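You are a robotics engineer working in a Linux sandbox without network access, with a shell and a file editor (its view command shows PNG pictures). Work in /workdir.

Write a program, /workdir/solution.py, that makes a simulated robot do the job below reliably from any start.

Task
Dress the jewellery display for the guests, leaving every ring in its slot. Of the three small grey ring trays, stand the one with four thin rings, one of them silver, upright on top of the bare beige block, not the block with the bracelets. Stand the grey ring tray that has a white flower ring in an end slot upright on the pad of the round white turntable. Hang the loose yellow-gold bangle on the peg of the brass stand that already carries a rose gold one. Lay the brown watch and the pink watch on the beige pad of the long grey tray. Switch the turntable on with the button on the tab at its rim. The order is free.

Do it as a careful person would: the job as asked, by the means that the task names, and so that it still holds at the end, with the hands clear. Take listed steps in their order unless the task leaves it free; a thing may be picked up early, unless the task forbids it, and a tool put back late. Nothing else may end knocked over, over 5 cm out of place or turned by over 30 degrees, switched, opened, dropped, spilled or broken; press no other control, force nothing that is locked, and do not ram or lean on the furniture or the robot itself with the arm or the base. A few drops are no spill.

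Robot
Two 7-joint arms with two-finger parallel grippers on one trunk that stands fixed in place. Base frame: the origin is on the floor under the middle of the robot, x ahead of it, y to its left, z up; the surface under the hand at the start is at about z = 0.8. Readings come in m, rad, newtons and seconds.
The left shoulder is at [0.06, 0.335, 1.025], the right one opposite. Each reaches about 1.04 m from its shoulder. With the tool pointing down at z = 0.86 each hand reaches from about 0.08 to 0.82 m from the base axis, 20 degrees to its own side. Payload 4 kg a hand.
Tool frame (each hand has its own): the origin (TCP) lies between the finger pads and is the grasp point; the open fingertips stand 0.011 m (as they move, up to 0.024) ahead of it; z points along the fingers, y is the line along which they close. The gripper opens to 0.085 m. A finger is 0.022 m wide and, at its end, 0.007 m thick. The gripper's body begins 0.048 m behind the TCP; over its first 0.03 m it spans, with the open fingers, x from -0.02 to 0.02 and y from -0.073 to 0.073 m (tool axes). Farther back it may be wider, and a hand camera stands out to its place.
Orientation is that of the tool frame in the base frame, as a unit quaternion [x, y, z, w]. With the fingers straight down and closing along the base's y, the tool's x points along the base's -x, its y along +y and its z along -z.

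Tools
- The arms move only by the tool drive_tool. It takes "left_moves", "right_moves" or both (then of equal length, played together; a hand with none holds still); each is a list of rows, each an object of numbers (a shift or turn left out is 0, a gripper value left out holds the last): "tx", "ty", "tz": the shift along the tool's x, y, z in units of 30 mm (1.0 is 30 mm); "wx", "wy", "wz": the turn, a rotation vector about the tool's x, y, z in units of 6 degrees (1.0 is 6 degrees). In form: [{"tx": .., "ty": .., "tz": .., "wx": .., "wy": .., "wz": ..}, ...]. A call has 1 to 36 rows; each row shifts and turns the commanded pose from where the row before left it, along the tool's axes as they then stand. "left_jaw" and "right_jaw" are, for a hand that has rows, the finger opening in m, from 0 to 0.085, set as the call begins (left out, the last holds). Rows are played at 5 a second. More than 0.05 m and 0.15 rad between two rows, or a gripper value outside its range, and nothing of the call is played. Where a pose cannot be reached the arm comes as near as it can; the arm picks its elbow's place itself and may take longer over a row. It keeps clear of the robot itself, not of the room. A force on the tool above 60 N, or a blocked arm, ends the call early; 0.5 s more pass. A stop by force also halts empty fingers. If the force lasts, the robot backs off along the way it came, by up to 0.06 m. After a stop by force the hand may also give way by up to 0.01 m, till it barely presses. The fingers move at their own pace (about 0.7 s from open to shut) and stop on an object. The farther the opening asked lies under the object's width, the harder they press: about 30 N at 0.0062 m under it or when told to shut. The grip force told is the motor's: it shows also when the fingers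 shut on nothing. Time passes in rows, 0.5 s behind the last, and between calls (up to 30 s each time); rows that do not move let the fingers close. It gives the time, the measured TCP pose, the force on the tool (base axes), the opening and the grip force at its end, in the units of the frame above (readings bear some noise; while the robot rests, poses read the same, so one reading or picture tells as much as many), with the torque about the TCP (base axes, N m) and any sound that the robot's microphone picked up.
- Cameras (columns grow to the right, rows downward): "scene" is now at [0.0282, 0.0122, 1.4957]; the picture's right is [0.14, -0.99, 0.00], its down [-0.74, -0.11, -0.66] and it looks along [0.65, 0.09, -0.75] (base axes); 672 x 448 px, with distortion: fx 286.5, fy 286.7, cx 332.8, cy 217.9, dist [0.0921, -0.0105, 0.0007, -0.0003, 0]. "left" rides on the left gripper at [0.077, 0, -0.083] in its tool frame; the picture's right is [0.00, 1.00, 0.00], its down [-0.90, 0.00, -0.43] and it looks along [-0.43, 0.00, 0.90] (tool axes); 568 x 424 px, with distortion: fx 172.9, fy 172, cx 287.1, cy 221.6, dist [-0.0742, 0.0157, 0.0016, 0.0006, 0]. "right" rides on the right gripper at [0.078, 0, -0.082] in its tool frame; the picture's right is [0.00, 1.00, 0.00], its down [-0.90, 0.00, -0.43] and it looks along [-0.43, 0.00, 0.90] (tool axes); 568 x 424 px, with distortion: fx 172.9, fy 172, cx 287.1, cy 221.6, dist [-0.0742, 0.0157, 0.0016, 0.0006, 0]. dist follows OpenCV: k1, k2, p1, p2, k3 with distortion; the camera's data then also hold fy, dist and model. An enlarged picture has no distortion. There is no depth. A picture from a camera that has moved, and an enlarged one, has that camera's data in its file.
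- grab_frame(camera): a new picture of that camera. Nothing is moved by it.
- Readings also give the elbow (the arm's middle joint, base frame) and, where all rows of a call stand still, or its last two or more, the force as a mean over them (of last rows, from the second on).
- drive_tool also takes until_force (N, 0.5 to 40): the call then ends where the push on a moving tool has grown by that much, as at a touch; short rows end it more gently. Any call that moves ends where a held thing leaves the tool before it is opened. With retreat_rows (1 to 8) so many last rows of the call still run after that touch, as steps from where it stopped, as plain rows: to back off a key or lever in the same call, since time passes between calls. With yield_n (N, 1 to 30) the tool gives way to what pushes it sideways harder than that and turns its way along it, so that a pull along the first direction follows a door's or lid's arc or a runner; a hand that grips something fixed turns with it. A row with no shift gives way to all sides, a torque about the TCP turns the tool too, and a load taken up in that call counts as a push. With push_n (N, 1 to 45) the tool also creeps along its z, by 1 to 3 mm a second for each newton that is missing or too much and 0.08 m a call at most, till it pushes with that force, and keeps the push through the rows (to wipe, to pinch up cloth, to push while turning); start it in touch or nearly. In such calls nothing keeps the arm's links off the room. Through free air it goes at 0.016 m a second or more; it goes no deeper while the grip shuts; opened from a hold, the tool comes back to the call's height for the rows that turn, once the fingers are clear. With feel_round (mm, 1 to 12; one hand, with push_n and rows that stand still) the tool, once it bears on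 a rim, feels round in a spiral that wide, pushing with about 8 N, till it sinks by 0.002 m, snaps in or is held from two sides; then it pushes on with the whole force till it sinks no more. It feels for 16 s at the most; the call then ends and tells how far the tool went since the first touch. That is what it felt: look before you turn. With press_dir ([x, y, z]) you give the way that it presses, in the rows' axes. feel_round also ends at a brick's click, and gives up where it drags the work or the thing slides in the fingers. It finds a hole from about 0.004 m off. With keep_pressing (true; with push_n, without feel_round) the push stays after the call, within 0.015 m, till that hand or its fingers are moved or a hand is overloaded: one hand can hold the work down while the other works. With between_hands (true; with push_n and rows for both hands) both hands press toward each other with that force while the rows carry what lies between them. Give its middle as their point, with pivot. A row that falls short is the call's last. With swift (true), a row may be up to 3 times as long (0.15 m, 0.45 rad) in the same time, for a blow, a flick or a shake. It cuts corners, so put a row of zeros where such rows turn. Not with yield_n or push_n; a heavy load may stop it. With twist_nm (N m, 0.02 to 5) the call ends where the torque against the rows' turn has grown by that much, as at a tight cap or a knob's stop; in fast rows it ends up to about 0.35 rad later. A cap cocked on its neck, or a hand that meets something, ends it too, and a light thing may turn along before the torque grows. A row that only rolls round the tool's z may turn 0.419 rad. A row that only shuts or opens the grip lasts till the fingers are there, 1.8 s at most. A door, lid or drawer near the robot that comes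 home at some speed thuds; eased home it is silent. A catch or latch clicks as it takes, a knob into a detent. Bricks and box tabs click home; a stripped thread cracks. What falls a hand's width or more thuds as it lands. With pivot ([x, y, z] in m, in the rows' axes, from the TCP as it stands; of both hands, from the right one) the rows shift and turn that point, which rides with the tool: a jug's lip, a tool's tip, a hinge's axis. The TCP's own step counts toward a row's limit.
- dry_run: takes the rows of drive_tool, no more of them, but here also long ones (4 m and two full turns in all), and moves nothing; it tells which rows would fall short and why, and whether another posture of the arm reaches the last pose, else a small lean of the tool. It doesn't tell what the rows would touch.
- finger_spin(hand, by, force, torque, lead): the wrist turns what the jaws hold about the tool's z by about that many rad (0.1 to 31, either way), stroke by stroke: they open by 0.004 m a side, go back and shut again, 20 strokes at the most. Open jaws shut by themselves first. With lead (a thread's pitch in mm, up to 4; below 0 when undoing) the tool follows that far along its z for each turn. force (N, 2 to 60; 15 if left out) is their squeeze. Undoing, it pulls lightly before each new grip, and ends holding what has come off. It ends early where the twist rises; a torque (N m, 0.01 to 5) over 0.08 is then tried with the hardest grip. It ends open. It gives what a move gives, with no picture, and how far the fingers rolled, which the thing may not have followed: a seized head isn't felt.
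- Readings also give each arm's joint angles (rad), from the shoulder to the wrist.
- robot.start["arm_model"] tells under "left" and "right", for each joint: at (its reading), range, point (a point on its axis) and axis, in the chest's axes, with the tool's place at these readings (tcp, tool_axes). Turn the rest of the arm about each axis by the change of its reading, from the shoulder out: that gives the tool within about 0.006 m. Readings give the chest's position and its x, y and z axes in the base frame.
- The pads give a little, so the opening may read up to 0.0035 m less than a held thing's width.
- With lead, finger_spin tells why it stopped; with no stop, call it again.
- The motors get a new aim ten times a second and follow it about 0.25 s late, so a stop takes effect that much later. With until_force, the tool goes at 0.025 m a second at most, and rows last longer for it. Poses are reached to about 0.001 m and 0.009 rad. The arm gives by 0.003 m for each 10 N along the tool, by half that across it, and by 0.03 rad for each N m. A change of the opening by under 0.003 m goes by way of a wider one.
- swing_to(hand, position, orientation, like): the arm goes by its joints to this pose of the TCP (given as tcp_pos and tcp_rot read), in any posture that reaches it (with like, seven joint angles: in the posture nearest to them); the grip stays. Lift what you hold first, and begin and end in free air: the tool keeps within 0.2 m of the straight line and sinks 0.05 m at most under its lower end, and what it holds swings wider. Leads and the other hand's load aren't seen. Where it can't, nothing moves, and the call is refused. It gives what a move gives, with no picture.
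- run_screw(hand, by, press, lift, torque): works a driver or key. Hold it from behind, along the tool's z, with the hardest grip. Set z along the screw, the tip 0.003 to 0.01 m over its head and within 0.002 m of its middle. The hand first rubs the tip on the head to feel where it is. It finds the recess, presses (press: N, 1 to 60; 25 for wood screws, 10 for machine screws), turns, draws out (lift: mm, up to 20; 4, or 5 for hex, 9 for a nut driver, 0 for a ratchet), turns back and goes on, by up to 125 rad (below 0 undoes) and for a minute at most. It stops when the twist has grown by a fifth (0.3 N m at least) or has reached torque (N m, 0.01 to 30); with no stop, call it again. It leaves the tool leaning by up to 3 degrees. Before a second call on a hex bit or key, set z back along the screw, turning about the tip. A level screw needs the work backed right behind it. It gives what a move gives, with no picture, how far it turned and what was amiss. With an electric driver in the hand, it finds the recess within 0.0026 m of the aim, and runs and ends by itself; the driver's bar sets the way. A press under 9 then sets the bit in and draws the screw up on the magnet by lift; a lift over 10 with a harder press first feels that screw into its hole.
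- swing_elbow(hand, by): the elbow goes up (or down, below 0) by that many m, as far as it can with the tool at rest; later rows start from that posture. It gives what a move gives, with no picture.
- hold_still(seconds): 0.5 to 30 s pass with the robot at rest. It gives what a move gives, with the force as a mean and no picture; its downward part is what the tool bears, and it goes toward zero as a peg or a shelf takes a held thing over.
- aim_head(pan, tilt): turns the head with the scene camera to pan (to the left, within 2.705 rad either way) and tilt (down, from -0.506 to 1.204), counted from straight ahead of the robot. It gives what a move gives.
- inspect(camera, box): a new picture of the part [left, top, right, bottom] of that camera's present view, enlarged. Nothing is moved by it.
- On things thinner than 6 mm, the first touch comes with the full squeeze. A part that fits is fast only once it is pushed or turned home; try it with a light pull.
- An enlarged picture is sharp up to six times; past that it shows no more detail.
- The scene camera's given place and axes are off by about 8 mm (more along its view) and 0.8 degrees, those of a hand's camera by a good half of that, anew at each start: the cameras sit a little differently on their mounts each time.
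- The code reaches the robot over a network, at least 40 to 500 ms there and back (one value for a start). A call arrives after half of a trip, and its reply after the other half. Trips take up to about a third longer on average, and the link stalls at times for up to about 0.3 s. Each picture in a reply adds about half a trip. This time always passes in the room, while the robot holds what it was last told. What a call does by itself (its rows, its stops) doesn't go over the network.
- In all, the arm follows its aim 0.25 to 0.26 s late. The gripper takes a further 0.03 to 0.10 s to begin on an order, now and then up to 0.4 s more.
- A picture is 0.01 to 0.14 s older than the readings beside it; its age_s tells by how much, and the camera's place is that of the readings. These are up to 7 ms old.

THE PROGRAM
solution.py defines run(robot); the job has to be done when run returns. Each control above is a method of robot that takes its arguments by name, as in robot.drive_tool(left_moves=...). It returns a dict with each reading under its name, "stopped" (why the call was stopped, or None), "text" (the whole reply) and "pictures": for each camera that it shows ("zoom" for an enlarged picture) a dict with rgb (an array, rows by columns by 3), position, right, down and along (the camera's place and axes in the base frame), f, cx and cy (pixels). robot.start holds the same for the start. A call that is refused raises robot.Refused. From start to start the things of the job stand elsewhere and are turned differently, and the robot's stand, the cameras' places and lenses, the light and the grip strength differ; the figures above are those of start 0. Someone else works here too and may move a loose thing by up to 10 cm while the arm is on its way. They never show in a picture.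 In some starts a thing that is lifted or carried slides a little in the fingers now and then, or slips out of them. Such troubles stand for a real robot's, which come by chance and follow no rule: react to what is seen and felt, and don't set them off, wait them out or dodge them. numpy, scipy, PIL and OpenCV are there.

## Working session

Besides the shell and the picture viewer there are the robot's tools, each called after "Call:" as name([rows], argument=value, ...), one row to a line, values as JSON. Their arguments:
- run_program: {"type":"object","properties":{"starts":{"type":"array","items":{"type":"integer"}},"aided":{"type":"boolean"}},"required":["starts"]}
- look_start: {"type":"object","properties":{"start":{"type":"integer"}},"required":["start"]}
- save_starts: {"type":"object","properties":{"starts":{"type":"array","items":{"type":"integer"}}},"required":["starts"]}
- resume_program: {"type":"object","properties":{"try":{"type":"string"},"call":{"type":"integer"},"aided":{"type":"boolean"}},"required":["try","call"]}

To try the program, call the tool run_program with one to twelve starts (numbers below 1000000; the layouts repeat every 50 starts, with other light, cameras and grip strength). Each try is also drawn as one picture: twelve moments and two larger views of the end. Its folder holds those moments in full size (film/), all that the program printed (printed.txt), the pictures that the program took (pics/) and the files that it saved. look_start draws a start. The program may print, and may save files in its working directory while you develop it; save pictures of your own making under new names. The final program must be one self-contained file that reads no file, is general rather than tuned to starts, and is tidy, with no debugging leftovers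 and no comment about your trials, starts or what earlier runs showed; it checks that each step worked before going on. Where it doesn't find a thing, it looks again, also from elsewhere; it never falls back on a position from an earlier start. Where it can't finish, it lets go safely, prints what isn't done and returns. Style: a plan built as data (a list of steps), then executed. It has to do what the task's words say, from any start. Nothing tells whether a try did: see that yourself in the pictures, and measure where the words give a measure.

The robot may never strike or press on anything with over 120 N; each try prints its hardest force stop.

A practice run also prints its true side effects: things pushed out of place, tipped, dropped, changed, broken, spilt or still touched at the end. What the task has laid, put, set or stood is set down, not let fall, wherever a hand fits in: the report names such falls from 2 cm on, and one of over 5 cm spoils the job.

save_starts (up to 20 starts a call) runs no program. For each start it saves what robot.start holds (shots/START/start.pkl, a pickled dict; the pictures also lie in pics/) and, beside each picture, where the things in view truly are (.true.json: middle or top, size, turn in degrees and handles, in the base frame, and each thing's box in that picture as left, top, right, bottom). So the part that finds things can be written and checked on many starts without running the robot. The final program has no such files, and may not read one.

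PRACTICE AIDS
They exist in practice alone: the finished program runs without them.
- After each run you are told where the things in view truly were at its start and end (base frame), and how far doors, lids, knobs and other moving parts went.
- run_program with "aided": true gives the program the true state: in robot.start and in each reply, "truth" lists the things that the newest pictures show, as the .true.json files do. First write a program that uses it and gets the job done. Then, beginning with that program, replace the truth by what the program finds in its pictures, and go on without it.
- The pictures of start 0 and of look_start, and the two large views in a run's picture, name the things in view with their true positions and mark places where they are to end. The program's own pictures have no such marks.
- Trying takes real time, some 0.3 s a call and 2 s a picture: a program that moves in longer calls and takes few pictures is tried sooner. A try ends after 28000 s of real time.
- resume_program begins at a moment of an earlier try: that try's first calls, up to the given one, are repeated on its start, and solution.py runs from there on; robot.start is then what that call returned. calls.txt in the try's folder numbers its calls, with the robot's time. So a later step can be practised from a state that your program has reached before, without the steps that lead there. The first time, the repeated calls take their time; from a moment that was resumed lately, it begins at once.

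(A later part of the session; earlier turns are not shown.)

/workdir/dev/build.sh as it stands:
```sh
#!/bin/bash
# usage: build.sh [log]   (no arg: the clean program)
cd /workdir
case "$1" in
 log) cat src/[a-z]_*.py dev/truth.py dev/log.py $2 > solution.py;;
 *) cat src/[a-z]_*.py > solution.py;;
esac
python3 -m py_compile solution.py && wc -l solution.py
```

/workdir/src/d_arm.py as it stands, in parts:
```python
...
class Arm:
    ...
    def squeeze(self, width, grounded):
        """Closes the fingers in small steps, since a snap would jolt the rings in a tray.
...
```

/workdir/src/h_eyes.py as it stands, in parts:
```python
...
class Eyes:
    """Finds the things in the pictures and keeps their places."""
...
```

```bash
cd /workdir; cat src/e_plan.py; cat dev/log.py dev/tr.sh
```

```text
# ---------------------------------------------------------------- grips and ways to put down

Grip = namedtuple("Grip", "cost tool width opening")
Way = namedtuple("Way", "cost poses")
Load = namedtuple("Load", "thing grip origin")


def pinch(width, height, bite, yaw, lean, tilt=0.0, along=0.0):
    """The tool's pose in a thing's frame for a grip across it, with the lowest fingertip corner at this height.

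    The tool leans about its closing line (camera up if positive) and tilts that line. The grip
    point is where the fingertips' edge has risen by the bite, or else the middle of that edge.
    """
    tool = turned("z", yaw) @ turned("x", tilt) @ DOWN @ turned("y", lean)
    tip = fingertip(width)
    offset = max(0.0, 0.011 - bite / (abs(math.sin(math.radians(lean))) + 1e-9))
    point = carried(tool, np.array([[-math.copysign(offset, lean), 0, tip]]))[0]
    corners = np.array([[x, y, tip] for x in (-0.011, 0.011) for y in (-width / 2 - 0.012, width / 2 + 0.012)])
    return shifted(along - point[0], -point[1], height - carried(tool, corners)[:, 2].min()) @ tool


def tray_grips():
    for flip, lean, tilt, along, room in itertools.product(
            (0, 180), range(-30, 41, 10), (0, 5, -5, 10, -10), (0, 0.013, -0.013, 0.026, -0.026), (0.016, 0.008)):
        cost = abs(lean - 2) + 15 * abs(tilt) + 1200 * abs(along) + 2500 * (0.016 - room)
        yield Grip(cost, pinch(0.045, 0.004, 0.008, flip, lean, tilt, along), 0.045, 0.045 + room)


def watch_grips():
    for flip, skew, lean, room in itertools.product((0, 180), range(-24, 25, 12), range(-30, 41, 10), (0.016, 0.008)):
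        cost = abs(lean - 2) + abs(skew) + 2500 * (0.016 - room)
        yield Grip(cost, pinch(0.04, 0.001, 0.0005, flip + skew, lean), 0.04, 0.04 + room)


def bangle_grips():
    for quarter, skew, lean in itertools.product(range(4), (0, 12, -12), (50, 40, 30, 20, 0)):
        width, cost = 2 * BANGLE_RADII[1 - quarter % 2], abs(lean - 42) + 2 * abs(skew) + 15 * (quarter % 2)
        yield Grip(cost, pinch(width, 0.001, 0.0003, 90 * quarter + skew, lean), width, width + 0.012)


def touches(height, spots):
    """The shut fingers just over these spots of a thing's x axis, best with their thin side along it."""
    return [Grip(abs(lean) + 20 * abs(math.cos(math.radians(yaw))), pinch(0.0, height + 0.001, 0.0004, yaw, lean, along=along), 0, 0)
            for along, yaw, lean in itertools.product(spots, range(0, 360, 30), range(-30, 41, 10))]


GRIPS = {"ring tray": list(tray_grips()), "watch": list(watch_grips()), "gold bangle": list(bangle_grips())}
TOUCHES = {"ring tray": touches(0.021, (0.052, -0.052)), "watch": touches(0.0105, [0]), "gold bangle": touches(0.001, [0]),
           "turntable": touches(BUTTON[2], [BUTTON[0] + 0.003])}


def from_above(cost, pose, sag):
    """Straight down; the last stretch is as long as the thing can have sagged in the fingers."""
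    return Way(cost, np.array([shifted(z=sag + 0.009) @ pose, shifted(z=sag) @ pose, pose]))


def ways_to_stand(target, place):
    """Upright in the middle of the target's top."""
    return [from_above(0, place @ shifted(z=TOP[target] + 0.0005) @ turned("z", yaw), 0.016) for yaw in range(0, 360, 45)]


def ways_to_lay(target, place):
    """Lengthwise in one of two lanes of the pad, the far one first; rolled a little if the reach needs it."""
    far = math.copysign(1, place[0, 1])
    lanes = ((0.029, 0), (0.022, 20), (-0.031, 400), (-0.036, 420))
    return [from_above(cost + 7 * abs(roll),
                       place @ shifted(0, far * lane, TOP[target] + 0.001 + 0.031 * math.sin(math.radians(abs(roll))))
                       @ turned("x", roll) @ turned("z", flip), 0.009)
            for (lane, cost), roll, flip in itertools.product(lanes, range(-24, 25, 4), (0, 180))]


@functools.lru_cache(None)
def ways_onto_peg():
    """In the stand's frame: before the peg's tip, along the peg, upright, and down until the bangle nearly hangs.

    It is best threaded while it still slants, since a bangle that falls on its edge rolls away.
    """
    ways = []
    slants = [(-42, last) for last in range(-40, 31, 10)] + [(both, both) for both in range(-30, 41, 10)]
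    for side, swing, slant, roll in itertools.product((0, 180), (0, 15, -15), slants, np.arange(0, 360, 22.5)):
        first, last = (turned("z", side + swing) @ turned("y", 90 + angle) @ turned("z", roll) @ shifted(z=-BANGLE_HEIGHT / 2)
                       for angle in slant)
        threaded, hung = carried(np.array([first, last]), skin_of("gold bangle"))
        crest = hung[(np.abs(hung[:, 1]) < PEG_RADIUS + 0.001) & (hung[:, 2] > 0)]
        x = max(0.025 - crest[:, 0].mean() / 2, ROSE_BANGLE + 0.011 - threaded[:, 0].min())
        sag = crest[:, 2].min() - PEG_RADIUS - 0.002
        for short in (0, 0.005, 0.01) if x + crest[:, 0].mean() < PEG_TIP - 0.024 else ():
            stops = ((PEG_TIP + 0.02 - threaded[:, 0].min(), 0, first), (x, 0, first), (x, 0, last), (x, sag - short, last))
            ways.append(Way(1.5 * abs(slant[1]) + 4 * min(slant[0] + 42, 40) + 1.5 * abs(swing) + 6000 * short,
                            np.array([shifted(along, 0, PEG_HEIGHT - down) @ ring for along, down, ring in stops])))
    return ways


def ways_to_hang(target, place):
    return [Way(way.cost, place @ way.poses) for way in ways_onto_peg()]


WAYS = {"stand": ways_to_stand, "lay": ways_to_lay, "hang": ways_to_hang}


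def backed_off(tools):
    """Where the tool waits before a grip and goes after letting go."""
    return shifted(z=0.015) @ tools @ shifted(z=-0.035)


def skin_with(gap, load, thinning=1):
    """Points on the hand and its load, in the tool frame."""
    skin = hand_skin(round(gap, 3))[::thinning]
    return np.concatenate([carried(inverse(load.grip.tool), skin_of(load.thing)), skin]) if load else skin


# ------------------------------------------------------------------------ routes and choices

# For each kind of load: heights over the table and lengths for levelling it, to try in turn, and its pace per row.
Gait = namedtuple("Gait", "floors blends step turn")
GAITS = {
    None: Gait((0.175, 0.1, 0.05), (1.0, 0.15), 0.04, 0.12),
    "watch": Gait([0.016], (0.08, 0.2, 1.0), 0.025, 0.12),
    "gold bangle": Gait([0.016], (0.08, 0.2, 1.0), 0.025, 0.12),
    "ring tray": Gait([0.028], (0.08, 0.2, 1.0), 0.012, 0.07),
}


class Relief:
    """How high the things stand over each spot of the table, with a margin round them, for a skin that passes."""

    CELL, CORNER, SHAPE = 0.005, (-0.1, -1.0), (280, 400)

    def __init__(self, points, margin, skin):
        heights = np.zeros(self.SHAPE, np.float32)
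        np.maximum.at(heights, self.cells(points), points[:, 2] + 0.017)
        self.heights = cv2.dilate(heights, disc(round(margin / self.CELL)).astype(np.uint8))
        self.skin = skin.astype(np.float32)

    def cells(self, points):
        return tuple(((points[..., axis] - self.CORNER[axis]) / self.CELL).astype(np.int32).clip(0, self.SHAPE[axis] - 1)
                     for axis in (0, 1))

    def rise(self, tools):
        """How far each pose has to rise for the skin to clear the things, and how high the skin's lowest point is."""
        points = carried(tools.astype(np.float32), self.skin)
        return (self.heights[self.cells(points)] - points[..., 2]).max(-1), points[..., 2].min(-1)


class Lattice:
    """Poses between two ends, by x, y and yaw of the load (or the hand), which is level but near the ends."""

    SPACING, SLOPE = np.array([0.02, 0.02, math.pi / 12]), 2.0

    def __init__(self, arm, ends, gap, load, points):
        self.arm, self.ends, self.frame = arm, ends, load.grip.tool if load else DOWN
        self.wide, self.close = Relief(points, 0.025, skin_with(gap, load, 7)), Relief(points, 0.015, skin_with(gap, load))
        poses = ends @ inverse(self.frame)
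        rotations = Rotation.from_matrix(poses[:, :3, :3])
        yaws = 2 * np.arctan2(*rotations.as_quat()[:, 2:].T)
        self.tilts = (Rotation.from_rotvec(np.outer(-yaws, [0, 0, 1])) * rotations).as_rotvec()
        self.end_states = np.column_stack([poses[:, :2, 3], yaws])
        self.end_lows = self.close.rise(ends)[1]
        low, high = poses[:, :2, 3].min(0) - 0.2, poses[:, :2, 3].max(0) + 0.2
        low[0] = np.clip(0.3, low[0], low[0] + 0.2)
        spans = [np.arange(math.floor((a - goal) / 0.02), math.ceil((b - goal) / 0.02) + 1)
                 for a, b, goal in zip(low, high, self.end_states[1])]
        grid = np.stack(np.meshgrid(*spans, np.arange(24), indexing="ij"), -1)
        self.states = self.end_states[1] + grid.reshape(-1, 3) * self.SPACING
        self.numbers = np.arange(len(self.states)).reshape(grid.shape[:3])

    def from_ends(self, states):
        offsets = states[:, None] - self.end_states
        offsets[..., 2] = wrapped(offsets[..., 2], 2 * math.pi)
        return 0.02 * np.linalg.norm(offsets / self.SPACING, axis=-1)

    def tools(self, states, relief, floor, blend):
        """The lowest clear tool poses for these states, and how far things lift them above the floor."""
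        far = self.from_ends(states)
        tilts = (1 - far / np.clip(self.from_ends(self.end_states).max(), 1e-6, blend)).clip(0) @ self.tilts
        tools = posed(states * (1, 1, 0), Rotation.from_rotvec(states * (0, 0, 1)) * Rotation.from_rotvec(tilts)) @ self.frame
        rise, lowest = relief.rise(tools)
        least = np.minimum(TABLE + floor, (self.end_lows + self.SLOPE * far).min(1)).clip(self.end_lows.min()) - lowest
        tools[:, 2, 3] += np.maximum(rise, least)
        return tools, (rise - least).clip(0)

    def cheapest(self, floor, blend):
        """The states of the shortest chain between the ends that is in reach and seldom has to rise, or None."""
        tools, lifts = self.tools(self.states, self.wide, floor, blend)
        first, last = self.from_ends(self.states).argmin(0)
        roll, usable = self.arm.posture(tools)[2], self.arm.reaches(tools)
        usable[[first, last]] = True
        costs = 1 + lifts / 0.012 + self.arm.awkwardness(tools) / 100 + 20 * (0.33 - self.states[:, 0]).clip(0)
        padded = np.pad(np.pad(self.numbers, ((1, 1), (1, 1), (0, 0)), "edge"), ((0, 0), (0, 0), (1, 1)), "wrap")
        links = []
        for move in list(itertools.product((-1, 0, 1), repeat=3))[:13]:
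            a, b = self.numbers.ravel(), np.roll(padded, move, (0, 1, 2))[1:-1, 1:-1, 1:-1].ravel()
            good = usable[a] & usable[b] & (np.abs(roll[a] - roll[b]) < 1)
            links.append((np.linalg.norm(move) * (costs[a] + costs[b])[good], a[good], b[good]))
        weights, a, b = map(np.concatenate, zip(*links))
        totals, onward = dijkstra(sparse.csr_matrix((weights, (a, b)), (len(costs),) * 2), False, last, True)
        if np.isinf(totals[first]):
            return None
        chain = [first]
        while chain[-1] != last:
            chain.append(onward[chain[-1]])
        return np.array([self.end_states[0], *self.states[chain[1:-1]], self.end_states[1]])

    def path(self, floor, blend):
        """Fine tool poses from end to end: straight up, over the things by ramps, and straight down. Or None."""
        states = self.cheapest(floor, blend)
        if states is None:
            return None
        tools = self.tools(states, self.close, floor, blend)[0]
        tools[[0, -1], :3, :3], tools[[0, -1], :2, 3] = self.ends[:, :3, :3], self.ends[:, :2, 3]
        tools = through(tools, 0.005, 0.03)
        heights = tools[:, 2, 3] + self.close.rise(tools)[0].clip(0)
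        heights[[0, -1]] = np.maximum(heights[[0, -1]], self.ends[:, 2, 3])
        run = np.cumsum([0, *np.linalg.norm(np.diff(tools[:, :2, 3], axis=0), axis=1) + 0.0005])
        tools[:, 2, 3] = (heights - self.SLOPE * np.abs(run[:, None] - run)).max(1)
        return through(np.array([self.ends[0], *tools, self.ends[1]]), 0.006)


class Planner:
    """Finds grips, ways and routes that are in reach and clear of the things where they were last seen."""

    def __init__(self, places):
        self.places = places
        self.clutter = np.empty((0, 3))
        self.attempt = 0

    def hand_fits(self, tools, gap, without=(), slack=0.0, room=0.004):
        """Whether the hand has room in these poses; by the slack it may be nearer to what lies under it."""
        skin = hand_skin(round(gap, 3))
        points = carried(tools, skin)
        return (points[..., 2].min() > TABLE - 0.0005 and points[..., skin[:, 2] < -0.045, 2].min() > TABLE + 0.03
                and clearance(points + (0, 0, slack), self.places, without) > room)

    def grip_fits(self, thing, grip, room=0.004):
        tool = self.places[thing] @ grip.tool
        without = [thing] if grip.width or thing == "gold bangle" else []
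        return self.hand_fits(through([backed_off(tool), tool]), grip.opening, without, 0.004, room)

    def way_fits(self, step, arm, grip, way):
        tools, slack = way.poses @ grip.tool, 0.0 if step.action == "hang" else 0.004
        if not self.hand_fits(tools[-1], grip.width + 0.007, [step.thing], slack):
            return False
        coming, leaving = through(tools), through([tools[-1], backed_off(tools[-1])])
        return (arm.can_follow(coming) and self.hand_fits(coming, grip.width, [step.thing], slack)
                and arm.can_follow(leaving) and self.hand_fits(leaving, grip.width + 0.007, [step.thing], slack))

    def route(self, arm, start, goal, gap, load=None):
        """Tool poses from start to goal, or None. A load stays low and goes round things; an empty hand goes over them."""
        skin, without, ends = skin_with(gap, load), [load.thing] if load else [], np.array([start, goal])

        def room(tools):
            return clearance(carried(tools, skin), self.places, without)

        if room(goal) < 0.003:
            return None
        direct = line(start, goal, 0.015, 0.1)
        if len(direct) < 8 and arm.can_follow(direct) and room(direct) > min(0.008, room(ends) - 0.001):
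            return direct
        points = [carried(place, skin_of(name)) for name, place in self.places.items() if name not in without]
        lattice = Lattice(arm, ends, gap, load, np.concatenate([self.clutter, *points]))
        gait = GAITS[load and kind_of(load.thing)]
        for floor, blend in itertools.product(gait.floors, gait.blends):
            path = lattice.path(floor, blend)
            if path is not None and arm.can_follow(path) and room(path) > min(0.002, room(start) - 0.001):
                return paced(path, gait.step, gait.turn)
        return None

    def whims(self, count):
        """Costs that grow with each attempt at a step, so that what failed is not chosen again and again."""
        return np.random.default_rng(self.attempt).uniform(0, 12 * self.attempt, count)

    def grip_costs(self, arm, thing, grips):
        tools = self.places[thing] @ np.array([grip.tool for grip in grips])
        usable = arm.reaches(tools) & arm.reaches(backed_off(tools))
        return np.where(usable, arm.awkwardness(tools) + [grip.cost for grip in grips] + self.whims(len(grips)), np.inf)

    def choose_touch(self, thing, arms):
        """The easiest arm and touch, for pressing the thing's button or for dragging it."""
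        options = TOUCHES[kind_of(thing)]
        for a, t in cheapest_first(np.array([self.grip_costs(arm, thing, options) for arm in arms])):
            if self.grip_fits(thing, options[t]):
                return arms[a], options[t]
        raise Trouble(f"the fingers cannot get at the {thing}")

    def choose_drag(self, thing, arm, tool):
        """A clear shift over the table to where the thing has more room and lies nearer before the arm."""
        place, skin = self.places[thing], skin_of(thing)
        shifts = [turned("z", way) @ shifted(far) @ turned("z", -way) for way in range(0, 360, 20) for far in (0.03, 0.06, 0.1)]

        def room(poses):
            points = carried(poses, skin).reshape(-1, 3)
            return min(clearance(points, self.places, [thing]), spatial.KDTree(self.clutter[:, :2]).query(points[:, :2])[0].min())

        def ease(shift):
            return room(shift @ place) - 0.15 * apart(shift @ place, shifted(0.45, 0.3 * arm.side, TABLE))

        for shift in sorted(shifts, key=ease, reverse=True) if place[2, 3] < TABLE + 0.01 else ():
            tools = through([tool, shift @ tool, backed_off(shift @ tool)])
            if (arm.can_follow(tools) and self.hand_fits(tools, 0.0, [thing], 0.004)
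                    and room(line(tool, shift @ tool, 0.01) @ inverse(tool) @ place) > min(0.005, room(place) - 0.001)):
                return shift
        raise Trouble(f"the {thing} can be neither gripped nor dragged")

    def choose(self, step, arms):
        """The easiest arm, grip and way for the step; an arm with a load keeps its grip."""
        load = arms[0].load
        grips = [load.grip] if load else GRIPS[kind_of(step.thing)]
        ways = WAYS[step.action](step.target, self.places[step.target])
        held = np.array([grip.tool for grip in grips])
        picks = arms[0].tool[None] if load else self.places[step.thing] @ held
        puts = np.array([way.poses[[0, -1]] for way in ways]) @ held[:, None, None]
        costs = np.array([np.where(arm.reaches(puts).all(-1), arm.awkwardness(puts).mean(-1), np.inf)
                          + 8 * np.abs(arm.posture(picks)[2][:, None] - arm.posture(puts[:, :, 0])[2])
                          + (0 if load else self.grip_costs(arm, step.thing, grips)[:, None]) for arm in arms])
        costs += self.whims(len(ways)) + [way.cost for way in ways]

        @functools.lru_cache(None)
        def grip_fits(g):
            return bool(load) or self.grip_fits(step.thing, grips[g])

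        @functools.lru_cache(None)
        def has_room(w):
            return clearance(carried(ways[w].poses, skin_of(step.thing)), self.places, [step.thing, step.target]) > 0.005

        roomy = ((a, g, w) for a, g, w in cheapest_first(costs) if grip_fits(g) and has_room(w))
        fitting = ((a, g, w) for a, g, w in itertools.islice(roomy, 15000) if self.way_fits(step, arms[a], grips[g], ways[w]))
        for a, g, w in itertools.islice(fitting, 20):
            start = picks[g] if load else shifted(z=0.012) @ picks[g]
            if self.route(arms[a], start, puts[g, w, 0], grips[g].width, Load(step.thing, grips[g], None)) is not None:
                return arms[a], grips[g], ways[w]
        raise Trouble(f"there is no way in reach to {step.action} the {step.thing}")


def cheapest_first(costs):
    """The indices of an array's finite costs, in rising order."""
    return zip(*np.unravel_index(np.argsort(costs, axis=None)[:np.isfinite(costs).sum()], costs.shape))




# ===== dev logging =====
import pickle, time as _time, traceback
LOG = []; TRUTH = {}; _T0 = _time.time(); _TR = open('trace.txt', 'w'); _NOW = [0.0]
def say(*a): print('%6.1f' % _NOW[0], *a, file=_TR, flush=True)
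_print = print
def print(*a, **k):
    if 'file' not in k: say('>>>', *a)
    _print(*a, **k)
class Spy:
    def __init__(s, r):
        s._r = r; s.start = r.start; s.Refused = r.Refused; s.last = dict(r.start); s.see(r.start); s.n = 0
    def see(s, rep):
        for t in rep.get('truth') or []:
            o = TRUTH.get(t['name'])
            if o and rep.get('pictures') and s.last.get('time') is not None:
                a, b = (np.array(x.get('centre') or x.get('top')) for x in (o, t))
                if np.linalg.norm(a - b) > 0.004 and abs(a[2] - b[2]) < 0.003 and a[2] < 0.86 and 'ring' != t['name'][-4:] and 'chain' not in t['name']: say('TRUTH moved', t['name'], a, b)
            TRUTH[t['name']] = t
    def __getattr__(s, name):
        def call(**k):
            s.n += 1
            try: rep = getattr(s._r, name)(**k)
            except s.Refused as e: say('REFUSED', name, e); raise
            if 'time' in rep: s.last.update({a: b for a, b in rep.items() if a not in ('pictures', 'truth')}); _NOW[0] = rep['time']
            if rep.get('pictures'):
                s.see(rep); p = dict(next(iter(rep['pictures'].values())))
                p['rgb'] = cv2.imencode('.png', p['rgb'])[1]
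                LOG.append(dict(kind='pic', camera=k.get('camera'), pic=p, truth=rep.get('truth'), all=dict(TRUTH), state={a: b for a, b in s.last.items() if 'tcp' in a or 'gap' in a or a == "time" or "joint a" in a}))
            if name == 'drive_tool' and rep['stopped']:
                h = 'left' if 'left_moves' in k else 'right'
                say('stop call', s.n, h, k.get('until_force'), rep[h + '_tcp_pos'], rep[h + '_force'], rep[h + '_finger_gap'], rep['stopped'][:80])
            if name == 'dry_run' and 'fall short' in rep['text']: say('dry', rep['text'][:300])
            if name == 'swing_to': say('swing', rep['stopped'])
            return rep
        return call
def _wrap(cls, name, tell):
    f = getattr(cls, name)
    def g(self, *a, **k):
        n = len(LOG); r = f(self, *a, **k); tell(self, r, n, *a, **k); return r
    setattr(cls, name, g)
def _inc(t): return round(math.degrees(math.acos(min(1, -t[2, 2]))))
_wrap(Planner, 'choose', lambda self, r, n, step, arms: say(f"choose {step.thing} {r[0].hand} g{r[1].cost:.0f} w{r[2].cost:.0f} lean {_inc(r[1].tool)}/{_inc(r[2].poses[-1] @ r[1].tool)}"))
_wrap(Planner, 'route', lambda self, r, n, arm, start, goal, *a: r is None and say('no route', arm.hand, np.round(start[:3, 3], 3), np.round(goal[:3, 3], 3)))
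def _seek(self, r, n, name, view, screens, reach=0.13):
    pics = [e for e in LOG if e['kind'] == 'pic']; t = truth_places(list(TRUTH.values())).get(name); p = self.places.get(name); err = ''
    if t is not None and p is not None:
        if name == 'gold bangle': p = p @ shifted(z=0.003); t = t @ shifted(z=0.003)
        e = (p - t)[:3, 3] * 1000; per = {'bare block': 90, 'turntable': 360, 'brass stand': 360}.get(name, 180)
        err = f"{np.round(e, 1)} {wrapped(heading(p) - heading(t), per):.0f}" + (' BIG' if np.linalg.norm(e) > 6 else '')
    say('seek', name, pics[-1]['camera'], 'pic', len(pics) - 1, 'ok' if r else 'MISS', err)
    LOG.append(dict(kind='seek', name=name, screens=[(a, [tuple(x) for x in b]) for a, b in screens], reach=reach, result=r, before=_BEFORE[0], places=dict(self.places), mounts={k: v.copy() for k, v in self.cameras.mounts.items()}, white=self.white))
_BEFORE = [None]; _s = Eyes.seek
def _seek0(self, *a, **k): _BEFORE[0] = dict(self.places); return _s(self, *a, **k)
Eyes.seek = _seek0
_wrap(Eyes, 'seek', _seek)
_wrap(Eyes, 'spin', lambda self, r, n, *a: say('spin %.2f' % r))
_wrap(Eyes, 'rings', lambda self, r, n, name, *a: say('rings', name, np.round(r, 2)))
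def _named(self, r, n, rings):
    P = truth_places(list(TRUTH.values())); say('named', [round(1000 * apart(P[k], self.places[k])) for k in GREY_TRAYS if k in P])
_wrap(Eyes, 'name_trays', _named)
_wrap(Eyes, 'take_stock', lambda self, r, n, *a: say('stock missing', [k for k in COLOURS if k not in self.places]))
_wrap(Job, 'complete', lambda self, r, n, step: say('== step', step.action, step.thing, r, 'call', self.robot.n, 'real', round(_time.time() - _T0)))
_wrap(Job, 'pick_up', lambda self, arm, n, step: say('picked', arm.gap, 'call', self.robot.n))
_wrap(Arm, 'squeeze', lambda self, r, n, w, grounded: say('squeezed %.1f/%.0f f%.0f fz%.1f low %.1f' % (1000 * self.gap, 1000 * w, self.read('grasp_force'), self.read('force')[2], 1000 * (carried(self.tool, np.array([[x, 0, fingertip(self.gap)] for x in (-0.011, 0.011)]))[:, 2].min() - 0.8))))
_wrap(Job, 'let_go', lambda self, r, n, arm: say('let go', 'call', self.robot.n))
_run = run
def run(robot):
    try: _run(Spy(robot))
    except Exception: say(traceback.format_exc()); raise
    finally:
        pickle.dump(dict(log=LOG, start={k: v for k, v in robot.start.items()}), open('log.pkl', 'wb'))
_wrap(Planner, 'choose_drag', lambda self, r, n, thing, arm, tool: say('DRAG', thing, arm.hand, np.round(tool[:3, 3], 3), _inc(tool), np.round(r[:2, 3], 3)))
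#!/bin/bash
# brief traces of a run: tr.sh 009
for d in /workdir/runs/$1_start*; do echo "#### $(basename $d)"; awk '/== step tell apart/{t=1} (t || !/seek .* ok /)' $d/trace.txt | grep -vE "seek .* ok( \[[^B]*| )$|stock missing \[\]|rings |choose|picked|let go|== step .* True|^.{7}stop call .* (2\.0|5\.0) " | cut -c1-170; grep -E "rings " $d/trace.txt | sed -E 's/.*rings (.).* tray /\1/' | tr -d '\n'; echo; tail -1 $d/trace.txt; done
```

```bash
cd /workdir; dev/build.sh log
```

```text
1762 solution.py
```

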